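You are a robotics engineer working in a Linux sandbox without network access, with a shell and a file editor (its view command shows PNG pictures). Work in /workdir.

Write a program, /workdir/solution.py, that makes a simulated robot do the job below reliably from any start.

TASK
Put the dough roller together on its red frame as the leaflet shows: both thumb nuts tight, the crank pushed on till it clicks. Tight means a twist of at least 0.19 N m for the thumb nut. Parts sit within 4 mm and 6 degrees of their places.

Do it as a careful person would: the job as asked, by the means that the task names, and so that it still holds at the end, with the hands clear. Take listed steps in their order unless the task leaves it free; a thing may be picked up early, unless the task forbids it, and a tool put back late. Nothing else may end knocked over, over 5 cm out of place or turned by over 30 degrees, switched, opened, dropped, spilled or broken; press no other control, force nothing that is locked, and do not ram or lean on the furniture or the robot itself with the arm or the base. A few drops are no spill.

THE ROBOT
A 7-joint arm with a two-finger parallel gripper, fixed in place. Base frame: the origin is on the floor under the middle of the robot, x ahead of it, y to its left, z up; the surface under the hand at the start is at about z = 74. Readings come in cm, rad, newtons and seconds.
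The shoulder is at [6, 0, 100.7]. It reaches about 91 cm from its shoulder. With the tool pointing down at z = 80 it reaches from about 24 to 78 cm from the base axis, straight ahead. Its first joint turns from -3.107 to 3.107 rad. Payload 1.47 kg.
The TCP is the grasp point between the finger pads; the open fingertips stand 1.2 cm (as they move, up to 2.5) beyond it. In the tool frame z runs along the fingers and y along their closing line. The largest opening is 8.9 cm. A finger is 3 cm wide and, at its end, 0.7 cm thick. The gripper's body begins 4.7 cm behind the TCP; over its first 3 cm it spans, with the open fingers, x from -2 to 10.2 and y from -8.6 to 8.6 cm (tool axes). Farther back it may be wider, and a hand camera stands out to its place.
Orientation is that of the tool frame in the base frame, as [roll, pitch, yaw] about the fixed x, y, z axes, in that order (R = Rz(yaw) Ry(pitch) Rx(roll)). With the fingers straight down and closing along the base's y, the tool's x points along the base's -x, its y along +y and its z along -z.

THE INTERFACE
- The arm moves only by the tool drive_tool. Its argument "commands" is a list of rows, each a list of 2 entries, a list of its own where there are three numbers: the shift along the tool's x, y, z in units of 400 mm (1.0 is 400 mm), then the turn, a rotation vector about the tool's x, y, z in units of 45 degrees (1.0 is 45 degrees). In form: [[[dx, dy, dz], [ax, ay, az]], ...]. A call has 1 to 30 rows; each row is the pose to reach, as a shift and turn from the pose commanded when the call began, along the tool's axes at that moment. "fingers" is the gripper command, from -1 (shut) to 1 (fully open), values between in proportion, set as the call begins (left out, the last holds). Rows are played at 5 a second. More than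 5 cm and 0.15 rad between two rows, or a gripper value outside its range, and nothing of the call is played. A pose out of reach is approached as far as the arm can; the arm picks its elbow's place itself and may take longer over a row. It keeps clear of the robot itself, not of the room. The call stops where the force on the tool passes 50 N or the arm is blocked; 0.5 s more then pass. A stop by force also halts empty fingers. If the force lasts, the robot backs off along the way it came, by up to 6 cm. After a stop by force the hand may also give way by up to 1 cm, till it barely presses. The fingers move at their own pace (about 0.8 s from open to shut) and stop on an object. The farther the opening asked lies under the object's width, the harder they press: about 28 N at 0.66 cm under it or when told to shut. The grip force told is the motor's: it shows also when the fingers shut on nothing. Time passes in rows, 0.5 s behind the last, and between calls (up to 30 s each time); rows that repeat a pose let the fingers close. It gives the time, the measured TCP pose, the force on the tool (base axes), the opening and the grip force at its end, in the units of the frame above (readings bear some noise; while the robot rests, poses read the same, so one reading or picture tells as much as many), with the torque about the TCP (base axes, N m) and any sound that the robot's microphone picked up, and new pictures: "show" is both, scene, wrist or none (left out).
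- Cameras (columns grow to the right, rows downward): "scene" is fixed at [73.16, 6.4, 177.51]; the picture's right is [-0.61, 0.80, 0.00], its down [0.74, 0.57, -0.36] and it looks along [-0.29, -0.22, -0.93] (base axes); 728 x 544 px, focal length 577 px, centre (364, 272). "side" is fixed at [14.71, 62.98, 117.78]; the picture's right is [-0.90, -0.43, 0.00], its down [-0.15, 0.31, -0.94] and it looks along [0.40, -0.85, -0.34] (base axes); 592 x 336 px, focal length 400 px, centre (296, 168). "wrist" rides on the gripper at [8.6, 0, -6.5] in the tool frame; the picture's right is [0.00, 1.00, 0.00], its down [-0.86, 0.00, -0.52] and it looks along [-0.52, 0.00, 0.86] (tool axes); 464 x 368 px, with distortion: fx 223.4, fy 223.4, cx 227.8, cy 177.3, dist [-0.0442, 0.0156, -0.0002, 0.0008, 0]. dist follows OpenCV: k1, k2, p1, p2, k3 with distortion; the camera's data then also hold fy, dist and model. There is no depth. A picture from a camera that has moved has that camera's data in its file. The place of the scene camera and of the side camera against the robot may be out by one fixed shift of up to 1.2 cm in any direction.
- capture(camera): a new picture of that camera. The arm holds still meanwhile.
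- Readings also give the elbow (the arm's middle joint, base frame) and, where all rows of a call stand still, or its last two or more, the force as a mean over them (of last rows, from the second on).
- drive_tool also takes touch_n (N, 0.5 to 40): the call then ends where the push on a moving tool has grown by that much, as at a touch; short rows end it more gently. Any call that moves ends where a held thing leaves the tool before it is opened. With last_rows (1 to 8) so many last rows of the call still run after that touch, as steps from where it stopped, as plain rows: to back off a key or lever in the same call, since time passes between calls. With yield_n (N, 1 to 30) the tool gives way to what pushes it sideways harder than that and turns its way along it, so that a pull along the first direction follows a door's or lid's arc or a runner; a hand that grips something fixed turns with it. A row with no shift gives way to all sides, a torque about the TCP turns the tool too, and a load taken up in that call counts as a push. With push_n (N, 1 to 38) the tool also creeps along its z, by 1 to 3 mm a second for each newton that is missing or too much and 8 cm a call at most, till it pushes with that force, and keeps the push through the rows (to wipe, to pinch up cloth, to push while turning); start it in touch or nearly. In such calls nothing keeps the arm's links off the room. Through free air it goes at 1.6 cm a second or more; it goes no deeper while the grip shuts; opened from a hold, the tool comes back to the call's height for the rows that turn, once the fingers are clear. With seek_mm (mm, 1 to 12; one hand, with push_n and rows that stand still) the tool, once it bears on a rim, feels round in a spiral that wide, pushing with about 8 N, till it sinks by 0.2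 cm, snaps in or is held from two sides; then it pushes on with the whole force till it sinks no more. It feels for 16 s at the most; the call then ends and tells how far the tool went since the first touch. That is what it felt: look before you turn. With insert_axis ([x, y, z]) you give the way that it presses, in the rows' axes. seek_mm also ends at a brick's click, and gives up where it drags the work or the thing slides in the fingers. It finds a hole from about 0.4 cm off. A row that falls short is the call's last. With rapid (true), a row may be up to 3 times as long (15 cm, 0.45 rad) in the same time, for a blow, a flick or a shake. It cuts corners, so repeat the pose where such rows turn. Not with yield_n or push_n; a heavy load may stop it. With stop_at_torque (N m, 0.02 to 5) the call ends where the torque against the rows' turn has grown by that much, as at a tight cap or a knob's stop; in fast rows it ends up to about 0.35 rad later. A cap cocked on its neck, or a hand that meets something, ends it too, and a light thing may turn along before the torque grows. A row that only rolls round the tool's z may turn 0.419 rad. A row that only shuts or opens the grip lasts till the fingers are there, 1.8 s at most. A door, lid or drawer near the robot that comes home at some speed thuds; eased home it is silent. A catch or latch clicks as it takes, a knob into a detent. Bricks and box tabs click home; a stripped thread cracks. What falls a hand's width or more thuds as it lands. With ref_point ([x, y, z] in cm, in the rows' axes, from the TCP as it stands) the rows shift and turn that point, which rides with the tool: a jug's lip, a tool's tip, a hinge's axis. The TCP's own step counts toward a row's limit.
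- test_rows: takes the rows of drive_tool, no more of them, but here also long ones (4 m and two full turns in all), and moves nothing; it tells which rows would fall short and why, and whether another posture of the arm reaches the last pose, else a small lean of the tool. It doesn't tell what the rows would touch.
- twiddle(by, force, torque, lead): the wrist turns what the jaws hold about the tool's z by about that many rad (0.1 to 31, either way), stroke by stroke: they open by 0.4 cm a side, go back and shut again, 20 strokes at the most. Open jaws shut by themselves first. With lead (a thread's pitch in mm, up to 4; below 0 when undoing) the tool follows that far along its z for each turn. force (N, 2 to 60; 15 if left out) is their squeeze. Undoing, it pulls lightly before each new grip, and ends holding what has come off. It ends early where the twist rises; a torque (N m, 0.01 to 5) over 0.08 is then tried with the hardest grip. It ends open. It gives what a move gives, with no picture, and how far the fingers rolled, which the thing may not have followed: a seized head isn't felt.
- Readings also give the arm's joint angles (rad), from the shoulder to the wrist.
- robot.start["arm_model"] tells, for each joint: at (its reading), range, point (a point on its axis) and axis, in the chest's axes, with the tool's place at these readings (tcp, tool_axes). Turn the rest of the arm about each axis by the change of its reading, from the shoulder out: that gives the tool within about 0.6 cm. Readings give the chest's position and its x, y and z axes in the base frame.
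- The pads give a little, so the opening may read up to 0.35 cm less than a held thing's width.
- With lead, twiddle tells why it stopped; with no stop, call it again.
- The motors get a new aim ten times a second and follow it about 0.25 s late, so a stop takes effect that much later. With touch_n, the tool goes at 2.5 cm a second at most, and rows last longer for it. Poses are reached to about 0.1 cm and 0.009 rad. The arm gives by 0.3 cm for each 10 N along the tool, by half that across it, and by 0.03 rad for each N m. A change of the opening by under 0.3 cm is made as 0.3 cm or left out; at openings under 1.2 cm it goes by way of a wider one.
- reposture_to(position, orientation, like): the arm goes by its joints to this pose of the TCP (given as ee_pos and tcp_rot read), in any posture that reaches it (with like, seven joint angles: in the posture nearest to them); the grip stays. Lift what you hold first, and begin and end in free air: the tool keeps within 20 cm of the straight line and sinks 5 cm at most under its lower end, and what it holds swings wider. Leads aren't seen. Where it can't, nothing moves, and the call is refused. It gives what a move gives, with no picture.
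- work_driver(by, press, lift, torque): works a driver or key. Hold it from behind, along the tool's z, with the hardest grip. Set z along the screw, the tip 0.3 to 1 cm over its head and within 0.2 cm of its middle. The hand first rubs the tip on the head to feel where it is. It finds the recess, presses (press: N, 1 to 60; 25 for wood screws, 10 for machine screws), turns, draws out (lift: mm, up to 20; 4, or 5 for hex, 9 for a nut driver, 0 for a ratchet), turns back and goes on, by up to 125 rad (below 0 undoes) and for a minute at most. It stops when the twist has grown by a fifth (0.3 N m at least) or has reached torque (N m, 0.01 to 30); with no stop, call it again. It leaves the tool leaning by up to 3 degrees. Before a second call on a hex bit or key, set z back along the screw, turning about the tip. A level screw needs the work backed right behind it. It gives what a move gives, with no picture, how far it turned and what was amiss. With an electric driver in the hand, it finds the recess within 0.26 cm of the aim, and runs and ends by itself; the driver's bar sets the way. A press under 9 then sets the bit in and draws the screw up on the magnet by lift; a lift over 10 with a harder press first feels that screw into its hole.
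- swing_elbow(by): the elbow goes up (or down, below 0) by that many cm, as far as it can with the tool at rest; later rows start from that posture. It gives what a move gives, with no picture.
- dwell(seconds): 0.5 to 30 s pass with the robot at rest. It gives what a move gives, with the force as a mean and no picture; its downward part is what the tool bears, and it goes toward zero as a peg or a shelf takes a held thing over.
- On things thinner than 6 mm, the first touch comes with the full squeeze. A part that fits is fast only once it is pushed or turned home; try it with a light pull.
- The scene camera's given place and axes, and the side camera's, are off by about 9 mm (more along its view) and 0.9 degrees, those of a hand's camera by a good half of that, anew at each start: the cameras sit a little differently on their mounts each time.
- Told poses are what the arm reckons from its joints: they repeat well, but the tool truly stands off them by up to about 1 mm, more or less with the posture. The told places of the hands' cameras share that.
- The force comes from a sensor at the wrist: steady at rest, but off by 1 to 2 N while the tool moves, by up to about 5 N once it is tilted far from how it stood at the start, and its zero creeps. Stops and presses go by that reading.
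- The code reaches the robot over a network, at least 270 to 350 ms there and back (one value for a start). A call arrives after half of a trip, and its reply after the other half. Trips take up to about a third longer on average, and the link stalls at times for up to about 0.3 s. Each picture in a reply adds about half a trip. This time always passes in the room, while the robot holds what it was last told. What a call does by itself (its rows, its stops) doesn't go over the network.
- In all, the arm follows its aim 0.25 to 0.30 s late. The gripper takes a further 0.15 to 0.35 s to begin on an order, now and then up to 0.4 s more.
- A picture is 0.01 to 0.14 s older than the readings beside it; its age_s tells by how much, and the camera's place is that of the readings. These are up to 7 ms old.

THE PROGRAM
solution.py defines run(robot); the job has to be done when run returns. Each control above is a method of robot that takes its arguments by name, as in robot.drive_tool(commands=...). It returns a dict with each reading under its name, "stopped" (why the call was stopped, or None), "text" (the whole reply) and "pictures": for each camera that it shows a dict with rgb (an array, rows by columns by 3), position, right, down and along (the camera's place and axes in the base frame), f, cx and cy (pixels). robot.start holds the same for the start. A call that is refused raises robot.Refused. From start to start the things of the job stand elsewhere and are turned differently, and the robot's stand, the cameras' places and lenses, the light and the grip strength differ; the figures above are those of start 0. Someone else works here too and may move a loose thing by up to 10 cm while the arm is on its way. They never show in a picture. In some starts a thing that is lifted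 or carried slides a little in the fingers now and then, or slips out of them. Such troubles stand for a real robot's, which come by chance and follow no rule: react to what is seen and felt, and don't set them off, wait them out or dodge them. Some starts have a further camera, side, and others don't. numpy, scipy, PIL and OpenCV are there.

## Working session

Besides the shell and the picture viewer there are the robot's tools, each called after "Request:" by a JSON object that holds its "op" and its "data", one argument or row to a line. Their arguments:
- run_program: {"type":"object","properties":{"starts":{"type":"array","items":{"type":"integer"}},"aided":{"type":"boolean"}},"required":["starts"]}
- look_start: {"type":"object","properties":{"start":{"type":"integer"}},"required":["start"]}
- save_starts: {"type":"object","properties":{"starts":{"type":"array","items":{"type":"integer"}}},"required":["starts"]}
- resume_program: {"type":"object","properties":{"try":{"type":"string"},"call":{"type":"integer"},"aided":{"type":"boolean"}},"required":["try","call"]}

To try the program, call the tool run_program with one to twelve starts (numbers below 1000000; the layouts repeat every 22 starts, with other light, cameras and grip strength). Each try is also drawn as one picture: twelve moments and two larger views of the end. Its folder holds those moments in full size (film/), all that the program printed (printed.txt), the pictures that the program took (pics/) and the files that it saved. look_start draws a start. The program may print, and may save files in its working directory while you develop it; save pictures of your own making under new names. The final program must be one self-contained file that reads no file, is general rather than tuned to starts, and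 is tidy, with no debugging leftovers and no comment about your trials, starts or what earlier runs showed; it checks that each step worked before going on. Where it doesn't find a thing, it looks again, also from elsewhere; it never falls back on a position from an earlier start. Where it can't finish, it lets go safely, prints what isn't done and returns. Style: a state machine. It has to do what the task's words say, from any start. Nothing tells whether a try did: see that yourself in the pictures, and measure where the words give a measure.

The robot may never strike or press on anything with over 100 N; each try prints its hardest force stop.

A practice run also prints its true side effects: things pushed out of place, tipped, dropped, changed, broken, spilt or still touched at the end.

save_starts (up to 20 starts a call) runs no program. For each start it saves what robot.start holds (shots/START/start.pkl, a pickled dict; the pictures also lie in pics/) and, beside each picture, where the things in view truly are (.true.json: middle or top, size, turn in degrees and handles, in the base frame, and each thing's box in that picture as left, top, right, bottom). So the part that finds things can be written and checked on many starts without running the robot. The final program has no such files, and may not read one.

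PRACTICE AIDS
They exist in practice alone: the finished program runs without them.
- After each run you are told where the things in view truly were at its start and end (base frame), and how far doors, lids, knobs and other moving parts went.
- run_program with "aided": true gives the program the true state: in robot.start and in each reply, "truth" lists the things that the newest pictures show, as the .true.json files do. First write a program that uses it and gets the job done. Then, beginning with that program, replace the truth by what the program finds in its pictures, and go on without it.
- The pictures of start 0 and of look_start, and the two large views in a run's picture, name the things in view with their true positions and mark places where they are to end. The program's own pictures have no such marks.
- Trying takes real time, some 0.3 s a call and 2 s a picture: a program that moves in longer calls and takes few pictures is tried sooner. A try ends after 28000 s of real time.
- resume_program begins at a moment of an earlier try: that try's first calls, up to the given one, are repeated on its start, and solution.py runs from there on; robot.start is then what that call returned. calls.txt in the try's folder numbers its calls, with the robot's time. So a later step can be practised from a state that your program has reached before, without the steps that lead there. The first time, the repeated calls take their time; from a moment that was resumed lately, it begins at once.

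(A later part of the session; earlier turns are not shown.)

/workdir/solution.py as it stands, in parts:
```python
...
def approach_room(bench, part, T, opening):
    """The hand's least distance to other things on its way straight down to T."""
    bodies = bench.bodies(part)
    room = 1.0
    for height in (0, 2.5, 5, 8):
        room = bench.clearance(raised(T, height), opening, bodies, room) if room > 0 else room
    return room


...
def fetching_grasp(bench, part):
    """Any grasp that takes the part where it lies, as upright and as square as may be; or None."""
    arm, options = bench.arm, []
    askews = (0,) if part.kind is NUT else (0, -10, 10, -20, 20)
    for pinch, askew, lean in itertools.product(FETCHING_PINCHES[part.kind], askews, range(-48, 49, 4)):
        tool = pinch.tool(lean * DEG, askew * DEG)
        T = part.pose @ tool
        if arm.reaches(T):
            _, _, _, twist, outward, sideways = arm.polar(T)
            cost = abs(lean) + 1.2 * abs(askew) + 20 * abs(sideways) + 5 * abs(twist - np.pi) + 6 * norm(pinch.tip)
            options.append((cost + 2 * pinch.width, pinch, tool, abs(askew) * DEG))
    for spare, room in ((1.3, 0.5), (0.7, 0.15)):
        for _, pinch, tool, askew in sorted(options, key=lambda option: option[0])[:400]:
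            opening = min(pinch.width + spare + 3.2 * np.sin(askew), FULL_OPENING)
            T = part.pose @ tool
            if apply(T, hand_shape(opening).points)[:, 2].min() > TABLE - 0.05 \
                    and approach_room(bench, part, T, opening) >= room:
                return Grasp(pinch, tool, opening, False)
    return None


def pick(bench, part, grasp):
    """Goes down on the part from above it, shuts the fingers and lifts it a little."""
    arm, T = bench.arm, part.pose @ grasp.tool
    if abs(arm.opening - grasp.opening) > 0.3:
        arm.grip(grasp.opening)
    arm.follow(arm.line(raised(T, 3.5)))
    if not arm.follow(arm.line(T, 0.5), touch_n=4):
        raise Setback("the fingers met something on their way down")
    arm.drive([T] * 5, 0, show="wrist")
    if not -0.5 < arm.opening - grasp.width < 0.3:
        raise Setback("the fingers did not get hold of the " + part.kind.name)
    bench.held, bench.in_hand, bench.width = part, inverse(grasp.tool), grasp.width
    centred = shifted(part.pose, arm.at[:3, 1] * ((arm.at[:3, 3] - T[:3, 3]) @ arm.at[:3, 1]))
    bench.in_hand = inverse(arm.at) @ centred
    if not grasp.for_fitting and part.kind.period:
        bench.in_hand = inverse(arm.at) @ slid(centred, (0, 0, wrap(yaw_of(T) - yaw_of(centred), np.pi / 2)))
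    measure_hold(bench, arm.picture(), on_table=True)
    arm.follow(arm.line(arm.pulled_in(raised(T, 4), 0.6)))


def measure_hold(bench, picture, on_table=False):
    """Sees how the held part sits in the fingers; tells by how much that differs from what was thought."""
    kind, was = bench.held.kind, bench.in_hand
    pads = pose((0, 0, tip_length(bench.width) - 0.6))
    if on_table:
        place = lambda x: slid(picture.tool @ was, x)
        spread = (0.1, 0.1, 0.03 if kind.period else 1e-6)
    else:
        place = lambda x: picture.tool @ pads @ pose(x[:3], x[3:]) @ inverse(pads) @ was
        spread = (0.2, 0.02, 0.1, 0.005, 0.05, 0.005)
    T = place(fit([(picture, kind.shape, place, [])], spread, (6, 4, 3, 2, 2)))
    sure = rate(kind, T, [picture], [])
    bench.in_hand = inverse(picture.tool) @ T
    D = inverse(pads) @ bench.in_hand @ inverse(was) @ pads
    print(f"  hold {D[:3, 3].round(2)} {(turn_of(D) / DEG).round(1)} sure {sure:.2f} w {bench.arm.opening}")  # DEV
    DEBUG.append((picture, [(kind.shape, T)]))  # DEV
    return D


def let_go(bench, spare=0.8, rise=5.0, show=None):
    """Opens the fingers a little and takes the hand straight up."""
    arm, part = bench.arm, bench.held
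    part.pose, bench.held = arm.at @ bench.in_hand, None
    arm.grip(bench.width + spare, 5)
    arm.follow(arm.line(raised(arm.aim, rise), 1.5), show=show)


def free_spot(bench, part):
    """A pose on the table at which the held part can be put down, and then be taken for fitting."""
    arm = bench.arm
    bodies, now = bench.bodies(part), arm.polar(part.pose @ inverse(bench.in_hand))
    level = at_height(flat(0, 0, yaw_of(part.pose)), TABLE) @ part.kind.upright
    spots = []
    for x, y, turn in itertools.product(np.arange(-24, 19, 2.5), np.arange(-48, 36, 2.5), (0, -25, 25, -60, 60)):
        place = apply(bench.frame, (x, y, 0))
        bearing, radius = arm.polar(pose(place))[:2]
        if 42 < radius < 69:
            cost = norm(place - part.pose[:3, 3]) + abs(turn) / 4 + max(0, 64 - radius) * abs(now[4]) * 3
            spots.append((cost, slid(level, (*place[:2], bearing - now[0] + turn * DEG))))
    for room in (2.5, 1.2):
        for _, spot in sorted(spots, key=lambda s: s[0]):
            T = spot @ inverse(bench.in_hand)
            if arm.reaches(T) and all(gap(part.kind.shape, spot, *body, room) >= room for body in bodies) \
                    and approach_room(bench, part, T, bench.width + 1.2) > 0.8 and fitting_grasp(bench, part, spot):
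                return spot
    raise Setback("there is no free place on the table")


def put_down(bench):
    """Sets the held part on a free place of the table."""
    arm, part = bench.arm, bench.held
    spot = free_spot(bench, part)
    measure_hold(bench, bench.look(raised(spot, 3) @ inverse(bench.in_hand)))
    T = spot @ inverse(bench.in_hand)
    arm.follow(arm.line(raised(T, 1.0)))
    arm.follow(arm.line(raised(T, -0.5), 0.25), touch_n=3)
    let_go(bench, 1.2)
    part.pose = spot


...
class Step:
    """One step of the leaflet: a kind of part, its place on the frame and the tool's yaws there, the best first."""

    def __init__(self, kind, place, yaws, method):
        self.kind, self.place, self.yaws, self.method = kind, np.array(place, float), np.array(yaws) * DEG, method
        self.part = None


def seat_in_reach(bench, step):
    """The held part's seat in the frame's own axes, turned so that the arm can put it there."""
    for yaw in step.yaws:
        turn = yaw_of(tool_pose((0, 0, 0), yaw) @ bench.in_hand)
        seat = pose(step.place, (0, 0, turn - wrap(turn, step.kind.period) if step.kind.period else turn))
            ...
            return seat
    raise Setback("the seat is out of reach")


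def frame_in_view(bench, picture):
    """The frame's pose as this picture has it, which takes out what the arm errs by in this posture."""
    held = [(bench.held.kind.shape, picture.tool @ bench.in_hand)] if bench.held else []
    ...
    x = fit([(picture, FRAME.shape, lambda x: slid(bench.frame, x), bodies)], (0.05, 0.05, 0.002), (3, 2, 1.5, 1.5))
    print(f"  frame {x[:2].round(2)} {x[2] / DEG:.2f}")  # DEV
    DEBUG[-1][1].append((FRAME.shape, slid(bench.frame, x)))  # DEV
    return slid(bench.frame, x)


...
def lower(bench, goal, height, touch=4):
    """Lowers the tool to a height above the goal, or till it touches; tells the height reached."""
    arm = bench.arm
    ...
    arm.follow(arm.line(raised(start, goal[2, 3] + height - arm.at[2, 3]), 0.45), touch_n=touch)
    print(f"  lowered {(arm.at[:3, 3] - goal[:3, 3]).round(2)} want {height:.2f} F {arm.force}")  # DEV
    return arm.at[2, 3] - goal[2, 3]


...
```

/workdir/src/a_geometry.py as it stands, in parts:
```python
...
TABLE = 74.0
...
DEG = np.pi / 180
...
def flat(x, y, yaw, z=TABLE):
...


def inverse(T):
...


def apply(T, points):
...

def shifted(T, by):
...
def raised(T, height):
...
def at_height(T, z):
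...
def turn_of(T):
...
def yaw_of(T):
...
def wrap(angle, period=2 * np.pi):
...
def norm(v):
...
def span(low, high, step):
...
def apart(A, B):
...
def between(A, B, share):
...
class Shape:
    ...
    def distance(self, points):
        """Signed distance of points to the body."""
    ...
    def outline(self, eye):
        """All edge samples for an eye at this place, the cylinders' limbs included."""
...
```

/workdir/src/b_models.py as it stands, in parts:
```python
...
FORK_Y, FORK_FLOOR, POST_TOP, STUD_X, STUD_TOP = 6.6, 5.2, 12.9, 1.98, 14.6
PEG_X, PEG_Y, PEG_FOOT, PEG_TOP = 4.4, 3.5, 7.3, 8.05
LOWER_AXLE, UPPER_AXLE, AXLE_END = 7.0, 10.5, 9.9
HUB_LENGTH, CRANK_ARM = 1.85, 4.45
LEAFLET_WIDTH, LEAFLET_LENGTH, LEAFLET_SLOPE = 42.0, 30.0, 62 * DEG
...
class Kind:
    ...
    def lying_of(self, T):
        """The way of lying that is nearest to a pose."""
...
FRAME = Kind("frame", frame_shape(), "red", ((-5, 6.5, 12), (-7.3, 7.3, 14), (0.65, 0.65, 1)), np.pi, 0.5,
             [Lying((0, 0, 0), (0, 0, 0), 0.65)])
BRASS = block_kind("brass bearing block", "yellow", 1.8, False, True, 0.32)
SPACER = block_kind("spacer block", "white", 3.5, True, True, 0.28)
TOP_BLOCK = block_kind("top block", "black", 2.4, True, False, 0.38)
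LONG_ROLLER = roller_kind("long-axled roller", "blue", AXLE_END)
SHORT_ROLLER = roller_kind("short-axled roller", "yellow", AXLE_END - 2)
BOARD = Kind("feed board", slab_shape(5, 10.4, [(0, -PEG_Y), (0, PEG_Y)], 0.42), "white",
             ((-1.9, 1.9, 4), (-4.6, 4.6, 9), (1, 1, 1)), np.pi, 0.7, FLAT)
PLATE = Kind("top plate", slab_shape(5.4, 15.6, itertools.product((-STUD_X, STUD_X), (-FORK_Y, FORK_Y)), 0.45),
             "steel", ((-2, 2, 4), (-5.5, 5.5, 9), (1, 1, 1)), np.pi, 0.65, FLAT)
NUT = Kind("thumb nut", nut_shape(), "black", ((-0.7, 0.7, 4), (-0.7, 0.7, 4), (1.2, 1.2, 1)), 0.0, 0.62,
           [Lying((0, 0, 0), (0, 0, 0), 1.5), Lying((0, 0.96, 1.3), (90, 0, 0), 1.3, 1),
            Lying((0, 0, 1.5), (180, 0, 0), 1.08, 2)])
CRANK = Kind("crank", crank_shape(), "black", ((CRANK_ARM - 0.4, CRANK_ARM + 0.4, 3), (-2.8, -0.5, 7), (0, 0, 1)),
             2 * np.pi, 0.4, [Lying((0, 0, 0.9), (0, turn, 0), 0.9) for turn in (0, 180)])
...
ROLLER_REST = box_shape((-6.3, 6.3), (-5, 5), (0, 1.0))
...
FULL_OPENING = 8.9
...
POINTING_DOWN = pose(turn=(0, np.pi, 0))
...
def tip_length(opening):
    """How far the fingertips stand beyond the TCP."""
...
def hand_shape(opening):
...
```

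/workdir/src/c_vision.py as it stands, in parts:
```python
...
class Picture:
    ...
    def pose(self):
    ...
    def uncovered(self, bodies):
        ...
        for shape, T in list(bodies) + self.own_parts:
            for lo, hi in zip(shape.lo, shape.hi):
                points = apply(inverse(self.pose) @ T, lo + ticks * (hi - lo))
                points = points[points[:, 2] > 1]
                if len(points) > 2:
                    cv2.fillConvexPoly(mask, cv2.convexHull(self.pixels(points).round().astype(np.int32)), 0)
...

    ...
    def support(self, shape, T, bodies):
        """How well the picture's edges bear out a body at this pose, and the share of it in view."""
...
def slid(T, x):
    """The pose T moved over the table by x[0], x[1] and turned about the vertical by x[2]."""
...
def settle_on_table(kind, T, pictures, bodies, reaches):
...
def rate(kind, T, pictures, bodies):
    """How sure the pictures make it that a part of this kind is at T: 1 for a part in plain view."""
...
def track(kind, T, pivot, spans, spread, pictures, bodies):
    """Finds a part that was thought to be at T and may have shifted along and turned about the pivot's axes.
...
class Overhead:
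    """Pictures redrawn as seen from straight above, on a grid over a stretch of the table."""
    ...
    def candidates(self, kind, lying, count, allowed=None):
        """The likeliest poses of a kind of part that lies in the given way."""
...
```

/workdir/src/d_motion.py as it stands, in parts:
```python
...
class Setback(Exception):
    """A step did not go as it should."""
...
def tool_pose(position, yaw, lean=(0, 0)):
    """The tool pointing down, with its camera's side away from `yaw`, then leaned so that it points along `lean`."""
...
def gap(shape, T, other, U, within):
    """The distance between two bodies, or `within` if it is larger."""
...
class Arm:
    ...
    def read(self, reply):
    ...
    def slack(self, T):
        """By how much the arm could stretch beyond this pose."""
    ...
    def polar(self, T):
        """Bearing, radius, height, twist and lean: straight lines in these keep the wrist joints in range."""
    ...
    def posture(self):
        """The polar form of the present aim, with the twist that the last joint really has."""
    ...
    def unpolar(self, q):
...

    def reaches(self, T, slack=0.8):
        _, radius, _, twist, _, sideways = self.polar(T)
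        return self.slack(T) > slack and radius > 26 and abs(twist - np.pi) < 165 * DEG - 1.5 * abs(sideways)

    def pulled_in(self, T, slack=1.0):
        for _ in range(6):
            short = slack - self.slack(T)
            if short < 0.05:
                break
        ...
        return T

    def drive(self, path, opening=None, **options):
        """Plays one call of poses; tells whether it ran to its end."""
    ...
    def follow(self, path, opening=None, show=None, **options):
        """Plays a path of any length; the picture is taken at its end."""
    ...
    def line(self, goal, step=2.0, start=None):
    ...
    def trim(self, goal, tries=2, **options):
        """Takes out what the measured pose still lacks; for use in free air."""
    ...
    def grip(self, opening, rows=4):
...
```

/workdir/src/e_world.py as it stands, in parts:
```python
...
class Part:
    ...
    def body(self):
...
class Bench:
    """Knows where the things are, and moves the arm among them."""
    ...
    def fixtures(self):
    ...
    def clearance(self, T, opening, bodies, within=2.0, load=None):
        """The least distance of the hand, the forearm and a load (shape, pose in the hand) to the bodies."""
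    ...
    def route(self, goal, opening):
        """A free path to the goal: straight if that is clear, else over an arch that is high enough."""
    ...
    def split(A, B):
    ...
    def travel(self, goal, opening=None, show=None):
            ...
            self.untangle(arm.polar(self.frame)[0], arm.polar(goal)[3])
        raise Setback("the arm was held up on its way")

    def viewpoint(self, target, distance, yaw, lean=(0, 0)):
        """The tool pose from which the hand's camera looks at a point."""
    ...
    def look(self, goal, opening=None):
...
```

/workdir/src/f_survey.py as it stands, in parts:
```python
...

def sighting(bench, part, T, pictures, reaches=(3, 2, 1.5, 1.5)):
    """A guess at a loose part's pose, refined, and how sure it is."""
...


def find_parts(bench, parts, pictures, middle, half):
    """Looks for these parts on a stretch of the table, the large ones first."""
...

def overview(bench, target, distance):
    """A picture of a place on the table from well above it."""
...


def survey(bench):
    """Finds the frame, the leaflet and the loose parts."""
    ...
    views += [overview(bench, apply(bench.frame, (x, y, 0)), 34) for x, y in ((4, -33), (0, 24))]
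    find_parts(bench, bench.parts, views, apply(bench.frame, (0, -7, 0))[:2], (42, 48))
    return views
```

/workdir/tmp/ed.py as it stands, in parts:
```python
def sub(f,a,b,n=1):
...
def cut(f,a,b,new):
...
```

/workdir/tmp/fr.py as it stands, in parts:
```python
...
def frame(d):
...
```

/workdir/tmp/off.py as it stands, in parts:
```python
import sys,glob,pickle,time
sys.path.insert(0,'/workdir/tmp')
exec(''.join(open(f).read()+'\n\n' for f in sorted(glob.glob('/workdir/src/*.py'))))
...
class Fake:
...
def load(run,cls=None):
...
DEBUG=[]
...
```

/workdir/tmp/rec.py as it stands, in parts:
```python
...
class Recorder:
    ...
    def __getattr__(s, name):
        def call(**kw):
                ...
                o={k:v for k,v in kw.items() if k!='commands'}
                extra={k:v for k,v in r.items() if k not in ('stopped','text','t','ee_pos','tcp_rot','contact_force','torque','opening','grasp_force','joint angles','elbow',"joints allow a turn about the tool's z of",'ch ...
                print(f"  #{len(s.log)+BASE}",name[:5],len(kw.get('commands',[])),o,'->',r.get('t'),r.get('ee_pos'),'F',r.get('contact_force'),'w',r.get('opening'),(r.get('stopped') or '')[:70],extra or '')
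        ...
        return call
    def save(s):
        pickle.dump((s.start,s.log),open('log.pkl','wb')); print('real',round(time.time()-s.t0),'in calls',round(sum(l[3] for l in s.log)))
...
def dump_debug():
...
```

```bash
cd /workdir; python3 - <<'E'
import sys; sys.path.insert(0,'/workdir/tmp')
from ed import *
cut('d_motion.py','    def reaches(','    def pulled_in','''    def reaches(self, T, slack=0.8):
        """Whether the arm stretches so far and its last joint, which a sideways lean also turns, stays in range."""
        _, radius, _, twist, outward, sideways = self.polar(T)
        bend = (1.1 * radius - 20) * DEG - 1.45 * outward
        swing = np.clip(1.15 * np.arctan2(np.sin(sideways) * np.cos(bend), max(np.sin(bend), 0.02)), -1.9, 1.9)
        return radius > 26 and max(abs(twist - np.pi), abs(twist - np.pi + swing)) < 165 * DEG and self.slack(T) > slack

''')
cut('f_survey.py','def sighting(','def overview(','''def on_ground(bench, part, T):
    """The pose T, which is one on the table, set on whatever lies under it."""
    under = [(FRAME.shape, bench.frame, 0.65)] + [(*p.body, 1.0) for p in bench.parts
                                                  if p.kind in (BOARD, PLATE) and p.loose and p is not part]
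    T = at_height(T, TABLE + part.kind.lying_of(T).pose[2, 3])
    for shape, U, height in under:
        if shape.distance(apply(inverse(U), [(*T[:2, 3], TABLE + 0.45)]))[0] < 0:
            return raised(T, height)
    return T


def sighting(bench, part, T, pictures, reaches=(3, 2, 1.5, 1.5)):
    """A guess at a loose part's pose, refined, and how sure it is."""
    bodies = bench.bodies(part)
    T = settle_on_table(part.kind, on_ground(bench, part, T), pictures, bodies, reaches)
    if any(gap(part.kind.shape, T, *body, 0.1) < -0.3 for body in bodies if body[0] is not ROLLER_REST):
        return T, 0.0
    return T, rate(part.kind, T, pictures, bodies)


def find_part(bench, part, pictures, middle, half, tumbled=False):
    """Looks for a part on a stretch of the table: lying as it was laid out, or else in any way."""
    kind, part.pose = part.kind, None
    overhead = Overhead(pictures, bench.bodies(), middle, half, 0.2 if max(half) > 8 else 0.1)
    guesses = [T for lying in kind.lyings[:None if tumbled else 1] for T in overhead.candidates(kind, lying, 2)]
    found = [sighting(bench, part, T, pictures) for T in guesses]
    T, sure = max(found, key=lambda f: f[1], default=(None, 0))
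    if sure < 0.75 or max(half) < 40: print(f"  find {kind.name[:9]}", [(f[0][:3, 3].round(1).tolist(), kind.lyings.index(kind.lying_of(f[0])), round(f[1], 2)) for f in sorted(found, key=lambda f: -f[1])[:4]])  # DEV
    if sure > 0.55:
        part.pose = part.last_seen = T
    return sure


def refresh(bench, picture):
    """Brings what is known of the loose parts in view up to date; those that have gone are sought nearby."""
    for part in bench.parts:
        if not part.loose or part is bench.held:
            continue
        was, sharpness = part.pose, picture.sharpness(part.pose[:3, 3])
        if sharpness < 6.5 or picture.support(*part.body, bench.bodies(part))[1] < 0.75:
            continue
        T, sure = sighting(bench, part, was, [picture])
        if sure < 0.9 or sharpness > 11:
            stance = flat(*was[:2, 3], 0)
            near = span(-0.6, 0.6, 1.5 / sharpness)
            turns = span(-0.12, 0.12, 0.04) if part.kind.period else (0,)
            T, sure = track(part.kind, was, stance, (near, near, (0,), (0,), (0,), turns),
                            (1, 1, 1e-6, 1e-6, 1e-6, 0.3 if part.kind.period else 1e-6), [picture], bench.bodies(part))
        print(f"  see {part.kind.name[:9]} moved {apart(T, was):.2f} sure {sure:.2f}") if sure < 0.7 or apart(T, was) > 0.3 else 0  # DEV
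        if sure > 0.55:
            part.pose = part.last_seen = T
        elif sharpness > 8:
            find_part(bench, part, [picture], was[:2, 3], (14, 14))


''')
cut('f_survey.py','def overview(','def survey(','''def overview(bench, target, distance, twist=np.pi):
    """A picture of a place on the table from above it, taken as near to this twist and distance as can be."""
    arm = bench.arm
    bearing = arm.polar(flat(*target[:2], 0))[0]
    outward = np.array([np.cos(bearing), np.sin(bearing)])
    for extra, turn, lean in itertools.product((0, 5, 10, 16), (0, 0.5, 1), span(0, 40, 8) * DEG):
        T = bench.viewpoint(target, distance + extra, bearing + twist + turn * (np.pi - twist), lean * outward)
        if arm.reaches(T) and bench.clearance(T, FULL_OPENING, bench.bodies()) > 1.5:
            return bench.look(T, FULL_OPENING)
    return bench.look(arm.unpolar(np.array([bearing, 60, TABLE + 32, np.pi, 0.3, 0])), FULL_OPENING)


def examine(bench, part, place):
    """Looks closely at a part from two sides, to tell in which way it lies."""
    target = np.array([*place[:2], TABLE + 1])
    twists = (125 * DEG, 235 * DEG)[::1 if bench.arm.posture()[3] < np.pi else -1]
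    reach = norm(part.kind.shape.hi.max(axis=0) - part.kind.shape.lo.min(axis=0))
    views = [overview(bench, target, 15 + 0.6 * reach, twist) for twist in twists]
    find_part(bench, part, views, target[:2], (5, 5), tumbled=True)
    if part.pose is not None: DEBUG.extend((p, [part.body]) for p in views)  # DEV
    part.tumbled = part.pose is None


def seek(bench, part):
    """Looks for a missing part, first where it was last, then all over the table."""
    places = [apply(bench.frame, (x, y, 0)) for x, y in ((-16, -38), (12, -40), (13, -8), (-16, -8), (-14, 24), (12, 24))]
    if part.last_seen is not None:
        places.sort(key=lambda place: norm(place - part.last_seen[:3, 3]))
        places.insert(0, at_height(part.last_seen, TABLE)[:3, 3])
    for place in places:
        for twists in ((np.pi,), (105 * DEG, 255 * DEG))[:2 if part.last_seen is not None else 1]:
            views = [overview(bench, place, 30, twist) for twist in twists]
            for other in bench.parts:
                if other.pose is None and (other is part or not other.tumbled):
                    find_part(bench, other, views, place[:2], (24, 24), other.tumbled)
            if part.pose is not None:
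                return
    part.tumbled = True
    raise Setback("the %s is not to be seen" % part.kind.name)


''')
sub('f_survey.py','''    find_parts(bench, bench.parts, views, apply(bench.frame, (0, -7, 0))[:2], (42, 48))
    return views
''','''    reach = abs(bench.frame[:2, :2]) @ (32, 46)
    for part in bench.parts:
        find_part(bench, part, views, apply(bench.frame, (0, -7, 0))[:2], reach)
    rollers = [part.pose for part in bench.parts if part.kind in (LONG_ROLLER, SHORT_ROLLER) and part.loose]
    if len(rollers) == 2:
        bench.rest = at_height(between(*rollers, 0.5), TABLE)
''')
sub('c_vision.py','''            for lo, hi in zip(shape.lo, shape.hi):
''','''            for lo, hi in zip(shape.lo, shape.hi):
                if shape is FRAME.shape and hi[2] < 1:
                    continue
''')
E
cat > src/g_grasp.py <<'E'
# ---------------------------------------------------------------- taking and putting down

class Pinch:
    """A way to take a lying part: where the fingertips end, the tool's yaw and the width between the pads."""

    def __init__(self, tip, yaw, width):
        self.tip, self.yaw, self.width = np.array(tip, float), yaw, width

    def tool(self, lean=0.0, askew=0.0, ahead=None):
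        """The tool's pose, leaned about the closing line, with the middle of the fingertips `ahead` of the tip."""
        if ahead is None:
            ahead = 1.5 * (np.cos(lean) - max(0.2, 1 - abs(lean) / (31 * DEG)))
        upright = tool_pose((0, 0, 0), self.yaw + askew)
        T = upright @ pose(turn=(0, lean, 0))
        middle = self.tip + np.sign(lean) * ahead * upright[:3, 0] + 1.5 * abs(np.sin(lean)) * Z
        return shifted(T, middle - apply(T, tip_length(self.width) * Z))


def both_ways(tip, yaw, width):
    return [Pinch(tip, yaw, width), Pinch(np.multiply(tip, (-1, -1, 1)), yaw + np.pi, width)]


def all_round(tip, width):
    return [Pinch(tip, yaw * DEG, width) for yaw in range(0, 360, 15)]


def fitting_pinches(kind, lying):
    """The pinches from which a part can go straight to its seat."""
    height, side = lying.pose[2, 3], lying.pose[0, 0]
    if lying.flips:
        return []
    if kind in (LONG_ROLLER, SHORT_ROLLER):
        return [Pinch((0, 1.0, height - 0.8), -np.pi / 2, 3.2)]
    return {BRASS: both_ways((0, 0, 0.6), 0, 1.9), SPACER: both_ways((0, 0, 2.15), 0, 1.9),
            TOP_BLOCK: both_ways((0, 0, 1.2), 0, 1.9), BOARD: both_ways((0, -BOARD_HOLD, 0.25), -np.pi / 2, 5.0),
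            PLATE: both_ways((0, 0, 0.2), np.pi / 2, 5.4), NUT: all_round((0, 0, 0.4), 2.6),
            CRANK: [Pinch((side * CRANK_ARM, -1.9, 0.25), np.pi / 2, 1.7)]}[kind]


def extent(kind, lying):
    return abs(lying.pose[:3, :3]) @ (kind.shape.hi.max(axis=0) - kind.shape.lo.min(axis=0))


def fetching_pinches(kind, lying):
    """The pinches by which a part can be moved on the table."""
    (width, length, _), height, side = extent(kind, lying), lying.pose[2, 3], lying.pose[0, 0]
    if kind in (LONG_ROLLER, SHORT_ROLLER):
        return [Pinch((0, y, height - 0.8), v * np.pi / 2, 3.2) for v in (-1, 1) for y in (0.7, -1.5, 3)]
    if kind in (BOARD, PLATE):
        return [p for y in (0, -2, 2, -4, 4) for p in both_ways((0, y, 0.15), np.pi / 2, width)]
    if kind is CRANK:
        return [Pinch((side * CRANK_ARM, -1.9, 0.2), v * np.pi / 2, 1.7) for v in (-1, 1)] \
            + [Pinch((side * 0.2, HUB_LENGTH / 2, 0.2), yaw, HUB_LENGTH) for yaw in (0, np.pi)]
    if kind is NUT and lying.flips != 1:
        return all_round((0, 0, 0.2), 2.6) + all_round((0, 0, 0.85), 2.6)
    return [p for z in (0.25, 0.9) for s in (0, -0.8, 0.8)
            for p in both_ways((s, 0, z), 0, length) + both_ways((0, s / 2, z), np.pi / 2, width)]


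class Grasp:
    """The tool's pose on a part, the opening to come with, and the part's attitude for putting it down again."""

    def __init__(self, width, tool, opening, attitude=None, askew=0.0):
        self.width, self.tool, self.opening, self.attitude, self.askew = width, tool, opening, attitude, askew


def approach_room(bench, part, T, opening):
    """The hand's least distance to other things on its way straight down to T."""
    if apply(T, hand_shape(opening).points)[:, 2].min() < TABLE - 0.05:
        return 0.0
    bodies, room = bench.bodies(part), 1.0
    for height in (0, 2.5, 5, 8):
        room = bench.clearance(raised(T, height), opening, bodies, room) if room > 0 else room
    return room


def first_free(bench, part, where, options, slack):
    """The first of the options (pinch, tool, attitude, askew) that is in reach and has room, as a Grasp."""
    lying = part.kind.lying_of(where).pose
    stance = where @ inverse(lying)
    options = [option for option in options if bench.arm.reaches(stance @ option[1], slack)][:400]
    for spare, room in ((1.5, 0.7), (1.0, 0.35), (0.7, 0.15)):
        for pinch, tool, attitude, askew in options:
            opening = min(pinch.width + spare + 3.2 * abs(np.sin(askew)), FULL_OPENING)
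            if approach_room(bench, part, stance @ tool, opening) >= room:
                return Grasp(pinch.width, inverse(lying) @ tool, opening, attitude, askew)
    return None


def useful_grasp(bench, part, where):
    """A grasp that brings the job on: one to fit the part with or, if it lies tipped, to turn it toward upright."""
    kind, arm = part.kind, bench.arm
    lying = kind.lying_of(where)
    stance = where @ inverse(lying.pose)
    options = [(pinch, pinch.tool(), None, 0.0) for pinch in fitting_pinches(kind, lying)]
    options.sort(key=lambda option: abs(arm.polar(stance @ option[1])[3] - np.pi))
    for pinch in fetching_pinches(kind, lying) if lying.flips else ():
        for lean, roll in ((52 * DEG, -1), (-28 * DEG, 1)):
            axis = pinch.tool()[:3, 1]
            rolled = kind.lying_of(pose(turn=axis * roll * np.pi / 2) @ lying.pose)
            depth = abs(pinch.tool()[:3, 0]) @ extent(kind, lying) / 2 if kind is not NUT or lying.flips == 1 else 1.3
            tool = pinch.tool(lean, ahead=depth + 0.2 - 1.5 * np.cos(lean))
            if rolled.flips < lying.flips and norm(pinch.tip) < 0.3 and abs(arm.polar(stance @ tool)[4]) < 22 * DEG:
                options.append((pinch, tool, pose(turn=axis * roll * 80 * DEG) @ lying.pose, 0.0))
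    return first_free(bench, part, where, options, 1.2)


def fetching_grasp(bench, part):
    """Any grasp that takes the part where it lies, as upright and as square as may be; or None."""
    lying = part.kind.lying_of(part.pose)
    stance, options = part.pose @ inverse(lying.pose), []
    askews = (0,) if part.kind is NUT else (0, -10, 10, -20, 20)
    for pinch, askew, lean in itertools.product(fetching_pinches(part.kind, lying), askews, range(-48, 49, 4)):
        tool = pinch.tool(lean * DEG, askew * DEG)
        if bench.arm.slack(stance @ tool) > 0.8:
            _, _, _, twist, _, sideways = bench.arm.polar(stance @ tool)
            cost = abs(lean) + 1.2 * abs(askew) + 20 * abs(sideways) + 5 * abs(twist - np.pi)
            options.append((cost + 6 * norm(pinch.tip) + 2 * pinch.width, (pinch, tool, lying.pose, askew * DEG)))
    return first_free(bench, part, part.pose, [option for _, option in sorted(options, key=lambda o: o[0])], 0.8)


def pick(bench, part, grasp):
    """Goes down on the part from above it, shuts the fingers and lifts it a little."""
    arm, T = bench.arm, part.pose @ grasp.tool
    arm.follow(arm.line(raised(T, 3.2)), grasp.opening)
    if not arm.follow(arm.line(T, 0.5), touch_n=4):
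        raise Setback("the fingers met something on their way down")
    arm.drive([T] * 5, 0, show="wrist")
    if not -0.5 < arm.opening - grasp.width < 0.3:
        raise Setback("the fingers did not get hold of the " + part.kind.name)
    stance = flat(*apply(T, tip_length(grasp.width) * Z)[:2], yaw_of(T))
    squared = stance @ pose(turn=(0, 0, grasp.askew)) @ inverse(stance) @ part.pose
    near, yaw = span(-0.4, 0.4, 0.1), 0.05 if part.kind.period else 1e-6
    part.pose, sure = track(part.kind, squared, stance, (near, near, (0,), (0,), (0,), (0,)),
                            (0.3, 0.3, 1e-6, 1e-6, 1e-6, yaw), [arm.picture()], bench.bodies(part))
    print(f"  took {(inverse(stance) @ part.pose)[:2, 3].round(2) - (inverse(stance) @ squared)[:2, 3].round(2)} sure {sure:.2f} w {arm.opening}")  # DEV
    DEBUG.append((arm.picture(), [part.body]))  # DEV
    bench.held, bench.in_hand, arm.holding = part, inverse(arm.at) @ part.pose, grasp.width
    arm.follow(arm.line(arm.pulled_in(raised(T, 4), 0.6)))


def measure_hold(bench, picture):
    """Sees how the held part sits in the fingers, which may have let it slide or swing."""
    kind, was = bench.held.kind, picture.tool @ bench.in_hand
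    pads = picture.tool @ pose((0, 0, tip_length(bench.arm.holding) - 0.6))
    spans = (span(-0.5, 0.5, 0.1), span(-0.4, 0.4, 0.1), span(-0.2, 0.6, 0.1), (0,), span(-0.12, 0.12, 0.04), (0,))
    T, sure = track(kind, was, pads, spans, (0.2, 0.2, 0.1, 0.01, 0.05, 0.01), [picture], bench.fixtures())
    bench.in_hand = inverse(picture.tool) @ T
    D = inverse(pads) @ T @ inverse(was) @ pads  # DEV
    print(f"  hold {D[:3, 3].round(2)} {(turn_of(D) / DEG).round(1)} sure {sure:.2f} w {bench.arm.opening}")  # DEV
    DEBUG.append((picture, [(kind.shape, T)]))  # DEV


def let_go(bench, spare, rise):
    """Opens the fingers a little and takes the hand straight up."""
    arm, part, width = bench.arm, bench.held, bench.arm.holding
    part.pose = part.last_seen = arm.at @ bench.in_hand
    bench.held = arm.holding = None
    arm.grip(width + spare, 5)
    arm.follow(arm.line(arm.pulled_in(raised(arm.aim, rise), 0.6), 2.0))


def set_on_table(bench, T):
    """The held part's pose T at the height where the part, or else the hand, comes down on the table."""
    hand = apply(T @ inverse(bench.in_hand), hand_shape(bench.arm.holding).points)
    own = apply(T, bench.held.kind.shape.outline(apply(inverse(T), T[:3, 3] + (1e3, 1e3, 0)))[0])
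    return raised(T, TABLE - min(own[:, 2].min(), hand[:, 2].min() - 0.1))


def free_spot(bench, attitude):
    """A pose on the table, in this attitude, at which the held part can be put down and be taken again."""
    arm, part = bench.arm, bench.held
    lying = part.kind.lying_of(attitude)
    flipping = norm(turn_of(attitude @ inverse(lying.pose))) > 0.05
    level = set_on_table(bench, raised(attitude, TABLE))
    tool = level @ inverse(bench.in_hand)
    lean = np.arccos(np.clip(-tool[2, 2], -1, 1))
    pointing, facing = np.arctan2(tool[1, 2], tool[0, 2]), yaw_of(tool) + np.pi
    if flipping:
        turns = [side * np.pi / 2 - pointing for side in (-1, 1)]
    elif lean > 0.3:
        turns = [turn * DEG - pointing for turn in (0, -25, 25, -55, 55, -90, 90)]
    else:
        turns = [turn * DEG - facing for turn in (0, -45, 45, -90, 90)]
    spots, bodies = [], bench.bodies(part)
    for x, y in itertools.product(span(-22, 18, 2.5), span(-46, 34, 2.5)):
        place = apply(bench.frame, (x, y, 0))
        bearing, radius = arm.polar(pose(place))[:2]
        best = 54 if lying.flips or flipping else 68 if lean > 0.3 else np.clip(radius, 45, 66)
        for rank, turn in enumerate(turns if 42 < radius < 69 else ()):
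            cost = norm(place - part.pose[:3, 3]) + 2 * abs(radius - best) + 2.5 * rank
            spots.append((cost, flat(*place[:2], bearing + turn, 0) @ level))
    for room in (5, 3) if flipping or lying.flips else (2.5, 1.2):
        for _, spot in sorted(spots, key=lambda s: s[0]):
            T = spot @ inverse(bench.in_hand)
            if arm.reaches(T) and all(gap(part.kind.shape, spot, *body, room) >= room for body in bodies) \
                    and approach_room(bench, part, T, arm.holding + 1.2) > 0.8 \
                    and (flipping or useful_grasp(bench, part, spot)):
                return spot
    raise Setback("there is no free place on the table")


def put_down(bench, attitude):
    """Sets the held part on a free place of the table."""
    arm, part = bench.arm, bench.held
    spot = free_spot(bench, attitude)
    measure_hold(bench, bench.look(raised(spot, 3) @ inverse(bench.in_hand)))
    T = set_on_table(bench, spot) @ inverse(bench.in_hand)
    arm.follow(arm.line(raised(T, 1.0)))
    arm.follow(arm.line(raised(T, -0.3), 0.25), touch_n=3)
    let_go(bench, 1.2, 5)
    part.pose = at_height(spot, TABLE + part.kind.lying_of(spot).pose[2, 3])
    part.tumbled = norm(turn_of(attitude @ inverse(part.kind.lying_of(attitude).pose))) > 0.05
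E
cat > src/h_fitting.py <<'E'
# ---------------------------------------------------------------- fitting the parts

class Step:
    """One step of the leaflet: a kind of part, its place on the frame and the tool's yaws there, the best first."""

    def __init__(self, kind, place, yaws, method):
        self.kind, self.place, self.yaws, self.method = kind, np.array(place, float), np.array(yaws) * DEG, method
        self.part = self.seat = None
        self.done = False


def seat_in_reach(bench, step):
    """The held part's seat in the frame's own axes, turned so that the arm can put it there."""
    for yaw in step.yaws:
        held = tool_pose((0, 0, 0), yaw) @ bench.in_hand
        turn = np.arctan2(-held[0, 1], held[1, 1])
        seat = pose(step.place, (0, 0, turn - wrap(turn, step.kind.period) if step.kind.period else turn))
        if held[2, 2] < 0:
            seat = seat @ pose(turn=(0, np.pi, 0))
        if bench.arm.reaches(bench.frame @ seat @ inverse(bench.in_hand)):
            return seat
    raise Setback("the seat is out of reach")


def frame_in_view(bench, picture):
    """The frame's pose as this picture has it, which takes out what the arm errs by in this posture."""
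    held = [(bench.held.kind.shape, picture.tool @ bench.in_hand)] if bench.held else []
    bodies = [part.body for part in bench.parts if part.fitted] + held
    x = fit([(picture, FRAME.shape, lambda x: slid(bench.frame, x), bodies)], (0.05, 0.05, 0.002), (3, 2, 1.5, 1.5))
    print(f"  frame {x[:2].round(2)} {x[2] / DEG:.2f}")  # DEV
    DEBUG[-1][1].append((FRAME.shape, slid(bench.frame, x))) if DEBUG[-1][0] is picture else 0  # DEV
    return slid(bench.frame, x)


def line_up(bench, seat, way):
    """Brings the held part along `way`, offsets from its seat, and looks; returns the tool's pose that seats it."""
    arm = bench.arm
    stops = [bench.frame @ shifted(seat, offset) @ inverse(bench.in_hand) for offset in way]
    path = bench.route(stops[0], arm.opening)
    for T in stops[1:]:
        path += [path[-1]] + arm.line(T, 1.0, path[-1])
    if not arm.follow(path + path[-1:], show="wrist"):
        raise Setback("the arm was held up on its way")
    picture = arm.picture()
    measure_hold(bench, picture)
    return frame_in_view(bench, picture) @ seat @ inverse(bench.in_hand)


def lower(bench, goal, height, touch=4):
    """Lowers the tool to a height above the goal, or till it touches; tells the height reached."""
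    arm = bench.arm
    arm.follow(arm.line(raised(arm.aim, goal[2, 3] + height - arm.at[2, 3]), 0.45), touch_n=touch)
    print(f"  lowered {(arm.at[:3, 3] - goal[:3, 3]).round(2)} want {height:.2f} F {arm.force}")  # DEV
    return arm.at[2, 3] - goal[2, 3]


def feel_in(bench, goal, push=8):
    """Feels round for the opening that the held part bears on."""
    arm = bench.arm
    arm.drive([arm.aim] * 3, push_n=push, seek_mm=3, insert_axis=(arm.aim[:3, :3].T @ -Z).tolist())
    arm.aim = arm.at
    print(f"  felt {(arm.at[:3, 3] - goal[:3, 3]).round(2)} F {arm.force}", arm.reply["text"].splitlines()[-1])  # DEV


def insert(bench, goal, entry, height):
    """Lowers the held part from just above its entry to a height over its seat."""
    bench.arm.trim(raised(goal, entry + 0.35))
    for _ in range(3):
        if lower(bench, goal, height) < max(height, 0) + 0.25:
            return
        feel_in(bench, goal)
    raise Setback("the %s does not go in" % bench.held.kind.name)


def slide_in_block(bench, step):
    entry = POST_TOP - step.place[2]
    goal = line_up(bench, step.seat, np.outer((entry + 3.2, entry + 0.7), Z))
    lowest_tips = {BRASS: 7.75, SPACER: 9.0, TOP_BLOCK: 12.45}[step.kind]
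    insert(bench, goal, entry, max(0.0, TABLE + lowest_tips + tip_length(bench.arm.holding) - goal[2, 3]))
    let_go(bench, 0.7, TABLE + 19 - bench.arm.at[2, 3])


def lay_in_roller(bench, step):
    entry = STUD_TOP - step.place[2]
    goal = line_up(bench, step.seat, np.outer((entry + 3.2, entry + 0.7), Z))
    insert(bench, goal, entry, -0.2)
    let_go(bench, 0.9, TABLE + 19 - bench.arm.at[2, 3])


def put_on_plate(bench, step):
    entry = STUD_TOP - step.place[2]
    goal = line_up(bench, step.seat, np.outer((entry + 2.5, entry + 0.8), Z))
    insert(bench, goal, entry, -0.2)
    let_go(bench, 1.0, 5)


def hook_on_board(bench, step):
    """Hooks the board's far hole on its peg while the fingers are still clear of the roller, then swings it in."""
    arm, out = bench.arm, np.sign(step.place[0])
    peg = pose((out * PEG_X, out * PEG_Y, PEG_FOOT))
    hooked = peg @ pose(turn=(0, 0, BOARD_SWING)) @ pose(turn=(-out * 5.5 * DEG, 0, 0)) @ inverse(peg) @ step.seat
    goal = line_up(bench, hooked, [(out * 1.2, 0, 9), (out * 1.2, 0, 1.5), (0, 0, 1.3)])
    insert(bench, goal, 0.75, -0.2)
    let_go(bench, 0.6, 7)
    DEBUG.append((arm.picture(), []))  # DEV
    yaw = step.yaws[0]
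    start = bench.frame @ tool_pose((out * (PEG_X + 2.5 + 4.2), -out * PEG_Y, PEG_FOOT + 0.1 + tip_length(0)), yaw)
    arm.follow(arm.line(at_height(start, arm.aim[2, 3]), 2), 0)
    arm.follow(arm.line(start, 2))
    DEBUG.append((arm.picture(), []))  # DEV
    arm.follow(arm.line(shifted(start, bench.frame[:3, 0] * -out * 3.8), 0.2), touch_n=3, show="wrist")
    print("  pushed", (inverse(bench.frame) @ arm.at)[:3, 3].round(2), arm.force, arm.reply["stopped"])  # DEV
    DEBUG.append((arm.picture(), []))  # DEV
    back = shifted(arm.aim, bench.frame[:3, 0] * out * 1.5)
    arm.follow(arm.line(back) + arm.line(raised(back, 9), 3, back))


def screw_on_nut(bench, step):
    arm = bench.arm
    entry = STUD_TOP - step.place[2]
    goal = line_up(bench, step.seat, np.outer((entry + 2.5, entry + 0.9), Z))
    arm.trim(raised(goal, entry + 0.5))
    lower(bench, goal, -0.2)
    feel_in(bench, goal, 5)
    part = bench.held
    bench.held = arm.holding = None
    for _ in range(3):
        arm.read(arm.robot.twiddle(by=31, torque=0.3, lead=1.5))
        arm.aim = arm.at
        print(f"  twiddled {(arm.at[:3, 3] - goal[:3, 3]).round(2)}", arm.reply["t"], arm.reply["text"].split("chest axes")[1].splitlines()[1:], arm.reply["stopped"])  # DEV
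        DEBUG.append((arm.picture(), []))  # DEV
        if "twist" in arm.reply["text"]:
            break
    arm.follow(arm.line(raised(arm.aim, 5)), 4.5)


def push_on_crank(bench, step):
    arm = bench.arm
    along = bench.frame[:3, 1]
    goal = line_up(bench, step.seat, [(0, -3.2, 9), (0, -3.0, 0), (0, -2.4, 0)])
    arm.trim(shifted(goal, -2.1 * along))
    for touch in (4, 12):
        arm.follow(arm.line(shifted(arm.aim, along * ((goal[:3, 3] - arm.at[:3, 3]) @ along + 0.8)), 0.2), touch_n=touch, show="wrist")
        print("  slid", (inverse(bench.frame) @ arm.at)[:3, 3].round(2), (arm.at[:3, 3] - goal[:3, 3]).round(2), arm.force, arm.reply["text"].split("chest axes")[1].splitlines()[1:])  # DEV
        DEBUG.append((arm.picture(), []))  # DEV
    let_go(bench, 2.0, 10)


def inspect(bench, step):
    """Looks at a part on its seat; tells its offset and its tilt, and how sure the sight is."""
    arm, T = bench.arm, bench.frame @ step.seat
    yaw = yaw_of(arm.aim @ POINTING_DOWN)
    aside = np.array([0, -np.sign(step.place[1]) * 7, 0]) if step.method is slide_in_block else np.zeros(3)
    view = bench.viewpoint(T[:3, 3] + bench.frame[:3, :3] @ aside, 20, yaw)
    if step.method is slide_in_block:
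        view = shifted(view, -6 * view[:3, 0])
    picture = bench.look(at_height(view, max(view[2, 3], TABLE + 20.5)), 7)
    bodies = bench.fixtures()
    near = span(-0.3, 0.3, 0.15)
    U, sure = track(step.kind, T, T, (near, near, span(-0.2, 2, 0.15), (0,), (0,), (0,)),
                    (0.2, 0.2, 0.3, 0.05, 0.05, 0.05), [picture], bodies)
    D = inverse(T) @ U
    print(f"  seated {D[:3, 3].round(2)} {(turn_of(D) / DEG).round(1)} sure {sure:.2f}")  # DEV
    DEBUG.append((picture, [(step.kind.shape, U)]))  # DEV
    return apart(T, U), norm(turn_of(D)), sure


def leaflet_steps():
    def blocks(kind, z):
        return [Step(kind, (0, y, z), (180, 0), slide_in_block) for y in (-FORK_Y, FORK_Y)]

    return [*blocks(BRASS, FORK_FLOOR), Step(LONG_ROLLER, (0, 0, LOWER_AXLE), (270,), lay_in_roller),
            *blocks(SPACER, LOWER_AXLE), Step(SHORT_ROLLER, (0, 0, UPPER_AXLE), (270,), lay_in_roller),
            *blocks(TOP_BLOCK, UPPER_AXLE),
            Step(BOARD, (-PEG_X, 0, PEG_FOOT), (90,), hook_on_board),
            Step(BOARD, (PEG_X, 0, PEG_FOOT), (270,), hook_on_board),
            Step(PLATE, (0, 0, POST_TOP), (270, 90), put_on_plate),
            *(Step(NUT, (v * STUD_X, -v * FORK_Y, POST_TOP + 1), (180, 135, 225), screw_on_nut) for v in (1, -1)),
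            Step(CRANK, (0, -AXLE_END - 0.35, LOWER_AXLE), (90,), push_on_crank)]
E
cat > src/i_job.py <<'E'
# ---------------------------------------------------------------- the job

class Job:
    """The state machine: each state does one thing and returns the next state."""

    def __init__(self, robot):
        self.bench = Bench(robot)
        self.steps = leaflet_steps()
        self.part = self.grasp = None
        self.setbacks = 0

    @property
    def step(self):
        return next((step for step in self.steps if not step.done), None)

    def run(self, state):
        while state:
            try:
                state = state()
            except Setback as setback:
                print("setback:", setback)
                self.setbacks += 1
                state = self.recover if self.setbacks < 6 else None

    def survey(self):
        survey(self.bench)
        return self.choose

    def choose(self):
        if self.step is None:
            return None
        bench = self.bench
        parts = [part for part in bench.parts if part.kind is self.step.kind and not part.fitted]
        self.part = min(parts, key=lambda p: (not p.tumbled, p.pose is None, 0 if p.pose is None else bench.arm.polar(p.pose)[1]))
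        return self.search if self.part.pose is None or self.part.tumbled else self.approach

    def search(self):
        if self.part.pose is None:
            seek(self.bench, self.part)
        if self.part.tumbled:
            examine(self.bench, self.part, self.part.pose[:3, 3])
        return self.choose

    def approach(self):
        bench, part = self.bench, self.part
        self.grasp = useful_grasp(bench, part, part.pose) or fetching_grasp(bench, part)
        if self.grasp is None:
            raise Setback("there is no way to take the " + part.kind.name)
        above = raised(part.pose @ self.grasp.tool, 6)
        print(part.kind.name, "#", bench.arm.robot.calls(), "t", bench.arm.reply["t"], "fit" if self.grasp.attitude is None else "move", (bench.arm.polar(above) * [1 / DEG, 1, 1, 1 / DEG, 1 / DEG, 1 / DEG]).round(), round(self.grasp.opening, 1))  # DEV
        refresh(bench, bench.look(above, self.grasp.opening))
        if part.pose is None or apart(raised(part.pose @ self.grasp.tool, 6), above) > 1.2:
            return self.choose
        return self.take

    def take(self):
        pick(self.bench, self.part, self.grasp)
        return self.fit if self.grasp.attitude is None else self.shift

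    def shift(self):
        put_down(self.bench, self.grasp.attitude)
        return self.choose

    def fit(self):
        step = self.step
        step.part, step.seat = self.part, seat_in_reach(self.bench, step)
        step.method(self.bench, step)
        return self.check

    def check(self):
        step = self.step
        step.part.pose = self.bench.frame @ step.seat
        inspect(self.bench, step)
        step.part.fitted = step.done = True
        self.bench.arm.robot.keep(self)  # DEV
        return self.choose

    def recover(self):
        bench, arm = self.bench, self.bench.arm
        if bench.held and arm.opening < 0.55 * arm.holding:
            part, bench.held, arm.holding = bench.held, None, None
            part.pose, part.last_seen, part.tumbled = None, arm.at @ bench.in_hand, True
            print("  lost at", (inverse(bench.frame) @ part.last_seen)[:3, 3].round(1), "#", arm.robot.calls())  # DEV
        arm.follow(arm.line(arm.pulled_in(raised(arm.aim, 6))))
        if bench.held:
            put_down(bench, bench.held.kind.lyings[0].pose)
        return self.choose
E
sed -i 's/^HUB_LENGTH, CRANK_ARM = 1.85, 4.45/HUB_LENGTH, CRANK_ARM = 1.85, 4.45\nBOARD_HOLD, BOARD_SWING = 3.9, 15 * DEG/' src/b_models.py
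python3 - <<'E'
import sys; sys.path.insert(0,'/workdir/tmp')
from ed import *
sub('/workdir/tmp/rec.py','''    def save(s):''','''    def calls(s): return BASE+sum(l[0]!='capture' for l in s.log)
    def keep(s,job):
        b=job.bench
        pickle.dump(dict(call=s.calls(),frame=b.frame,leaflet=b.leaflet,rest=b.rest,mounts=b.arm.mounts,aim=b.arm.aim,shoulder=b.arm.shoulder,
            parts=[(p.pose,p.fitted,p.last_seen,p.tumbled) for p in b.parts],steps=[(t.done,t.seat,None if t.part is None else b.parts.index(t.part)) for t in job.steps]),open(f'state{sum(t.done for t in job.steps):02d}_{s.calls()}.pkl','wb'))
    def save(s):''')
E
cat >> tmp/rec.py <<'E'
def restore(job,path):
    global BASE
    d=pickle.load(open(path,'rb')); b=job.bench; BASE=d['call']
    b.frame,b.leaflet,b.rest=d['frame'],d['leaflet'],d['rest']; b.arm.mounts.update(d['mounts']); b.arm.aim=d['aim']; b.arm.shoulder=d['shoulder']
    for p,v in zip(b.parts,d['parts']): p.pose,p.fitted,p.last_seen,p.tumbled=v
    for t,(done,seat,k) in zip(job.steps,d['steps']): t.done,t.seat,t.part=done,seat,None if k is None else b.parts[k]
E
cat > tmp/d3.py <<'E'
VERBOSE=False
def run(robot):
    import sys
    robot=Recorder(robot); np.set_printoptions(suppress=True)
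    out=sys.stdout; sys.stdout=open('out.txt','w',buffering=1)
    try:
        job=Job(robot); job.run(job.survey)
    except Exception:
        traceback.print_exc(file=sys.stdout); traceback.print_exc(limit=-2,file=out)
    finally:
        sys.stdout=out
        print('done',sum(s.done for s in job.steps),'setbacks',[l.strip()[9:50] for l in open('out.txt') if l.startswith('setback')])
        robot.save(); dump_debug()
E
cat > tmp/t7.py <<'E'
exec(open('/workdir/tmp/off.py').read())
# clearance of the board hook
b=Bench(Fake(pickle.load(open('shots/0/start.pkl','rb')))); b.frame=flat(56,0,0)
steps=leaflet_steps()
fx=[(FRAME.shape,b.frame)]+[(s.kind.shape,b.frame@pose(s.place)) for s in steps[:8]]
for hold in (3.3,3.9,4.5):
  for sw in (12,14,16,18):
    res=[]
    for step in steps[8:10]:
        out=np.sign(step.place[0]); G=Pinch((0,-hold,.25),-np.pi/2,5.).tool(); b.in_hand=inverse(G); seat=seat_in_reach(b,step)
        peg = pose((out * PEG_X, out * PEG_Y, PEG_FOOT))
        hooked = peg @ pose(turn=(0, 0, sw*DEG)) @ pose(turn=(-out * 5.5 * DEG, 0, 0)) @ inverse(peg) @ seat
        T=b.frame@hooked@G
        res.append([round(min(b.clearance(raised(T,h),w,fx,1.) for h in (0,1,2,3,4,5)),2) for w in (5,5.6)]+[round(min(gap(BOARD.shape,raised(b.frame@hooked,h),*f,1) for f in fx[1:]),2) for h in (0,1.3)])
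    print(hold,sw,res,apply(hooked,[(0,3.5,0),(0,-3.5,0)]).round(2).tolist())
E
python3 tmp/t7.py
```

```text
3.3 12 [[np.float64(-0.21), np.float64(-0.3), np.float64(0.14), np.float64(0.33)], [np.float64(-0.21), np.float64(-0.3), np.float64(0.14), np.float64(0.33)]] [[4.4, 3.5, 7.3], [5.85, -3.32, 7.97]]
3.3 14 [[np.float64(-0.06), np.float64(-0.18), np.float64(0.15), np.float64(0.3)], [np.float64(-0.06), np.float64(-0.18), np.float64(0.15), np.float64(0.3)]] [[4.4, 3.5, 7.3], [6.09, -3.26, 7.97]]
3.3 16 [[np.float64(0.1), np.float64(-0.04), np.float64(0.14), np.float64(0.27)], [np.float64(0.1), np.float64(-0.04), np.float64(0.14), np.float64(0.27)]] [[4.4, 3.5, 7.3], [6.32, -3.2, 7.97]]
3.3 18 [[np.float64(0.14), np.float64(0.11), np.float64(0.14), np.float64(0.25)], [np.float64(0.13), np.float64(0.11), np.float64(0.14), np.float64(0.25)]] [[4.4, 3.5, 7.3], [6.55, -3.13, 7.97]]
3.9 12 [[np.float64(-0.09), np.float64(-0.18), np.float64(0.14), np.float64(0.33)], [np.float64(-0.09), np.float64(-0.18), np.float64(0.14), np.float64(0.33)]] [[4.4, 3.5, 7.3], [5.85, -3.32, 7.97]]
3.9 14 [[np.float64(-0.06), np.float64(-0.05), np.float64(0.15), np.float64(0.3)], [np.float64(-0.06), np.float64(-0.05), np.float64(0.15), np.float64(0.3)]] [[4.4, 3.5, 7.3], [6.09, -3.26, 7.97]]
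3.9 16 [[np.float64(-0.01), np.float64(-0.08), np.float64(0.14), np.float64(0.27)], [np.float64(-0.01), np.float64(-0.08), np.float64(0.14), np.float64(0.27)]] [[4.4, 3.5, 7.3], [6.32, -3.2, 7.97]]
3.9 18 [[np.float64(-0.08), np.float64(-0.16), np.float64(0.14), np.float64(0.25)], [np.float64(-0.08), np.float64(-0.16), np.float64(0.14), np.float64(0.25)]] [[4.4, 3.5, 7.3], [6.55, -3.13, 7.97]]
4.5 12 [[np.float64(-0.42), np.float64(-0.4), np.float64(0.14), np.float64(0.33)], [np.float64(-0.42), np.float64(-0.4), np.float64(0.14), np.float64(0.33)]] [[4.4, 3.5, 7.3], [5.85, -3.32, 7.97]]
4.5 14 [[np.float64(-0.51), np.float64(-0.47), np.float64(0.15), np.float64(0.3)], [np.float64(-0.51), np.float64(-0.47), np.float64(0.15), np.float64(0.3)]] [[4.4, 3.5, 7.3], [6.09, -3.26, 7.97]]
4.5 16 [[np.float64(-0.43), np.float64(-0.49), np.float64(0.14), np.float64(0.27)], [np.float64(-0.43), np.float64(-0.49), np.float64(0.14), np.float64(0.27)]] [[4.4, 3.5, 7.3], [6.32, -3.2, 7.97]]
4.5 18 [[np.float64(-0.33), np.float64(-0.43), np.float64(0.14), np.float64(0.25)], [np.float64(-0.33), np.float64(-0.43), np.float64(0.14), np.float64(0.25)]] [[4.4, 3.5, 7.3], [6.55, -3.13, 7.97]]
```

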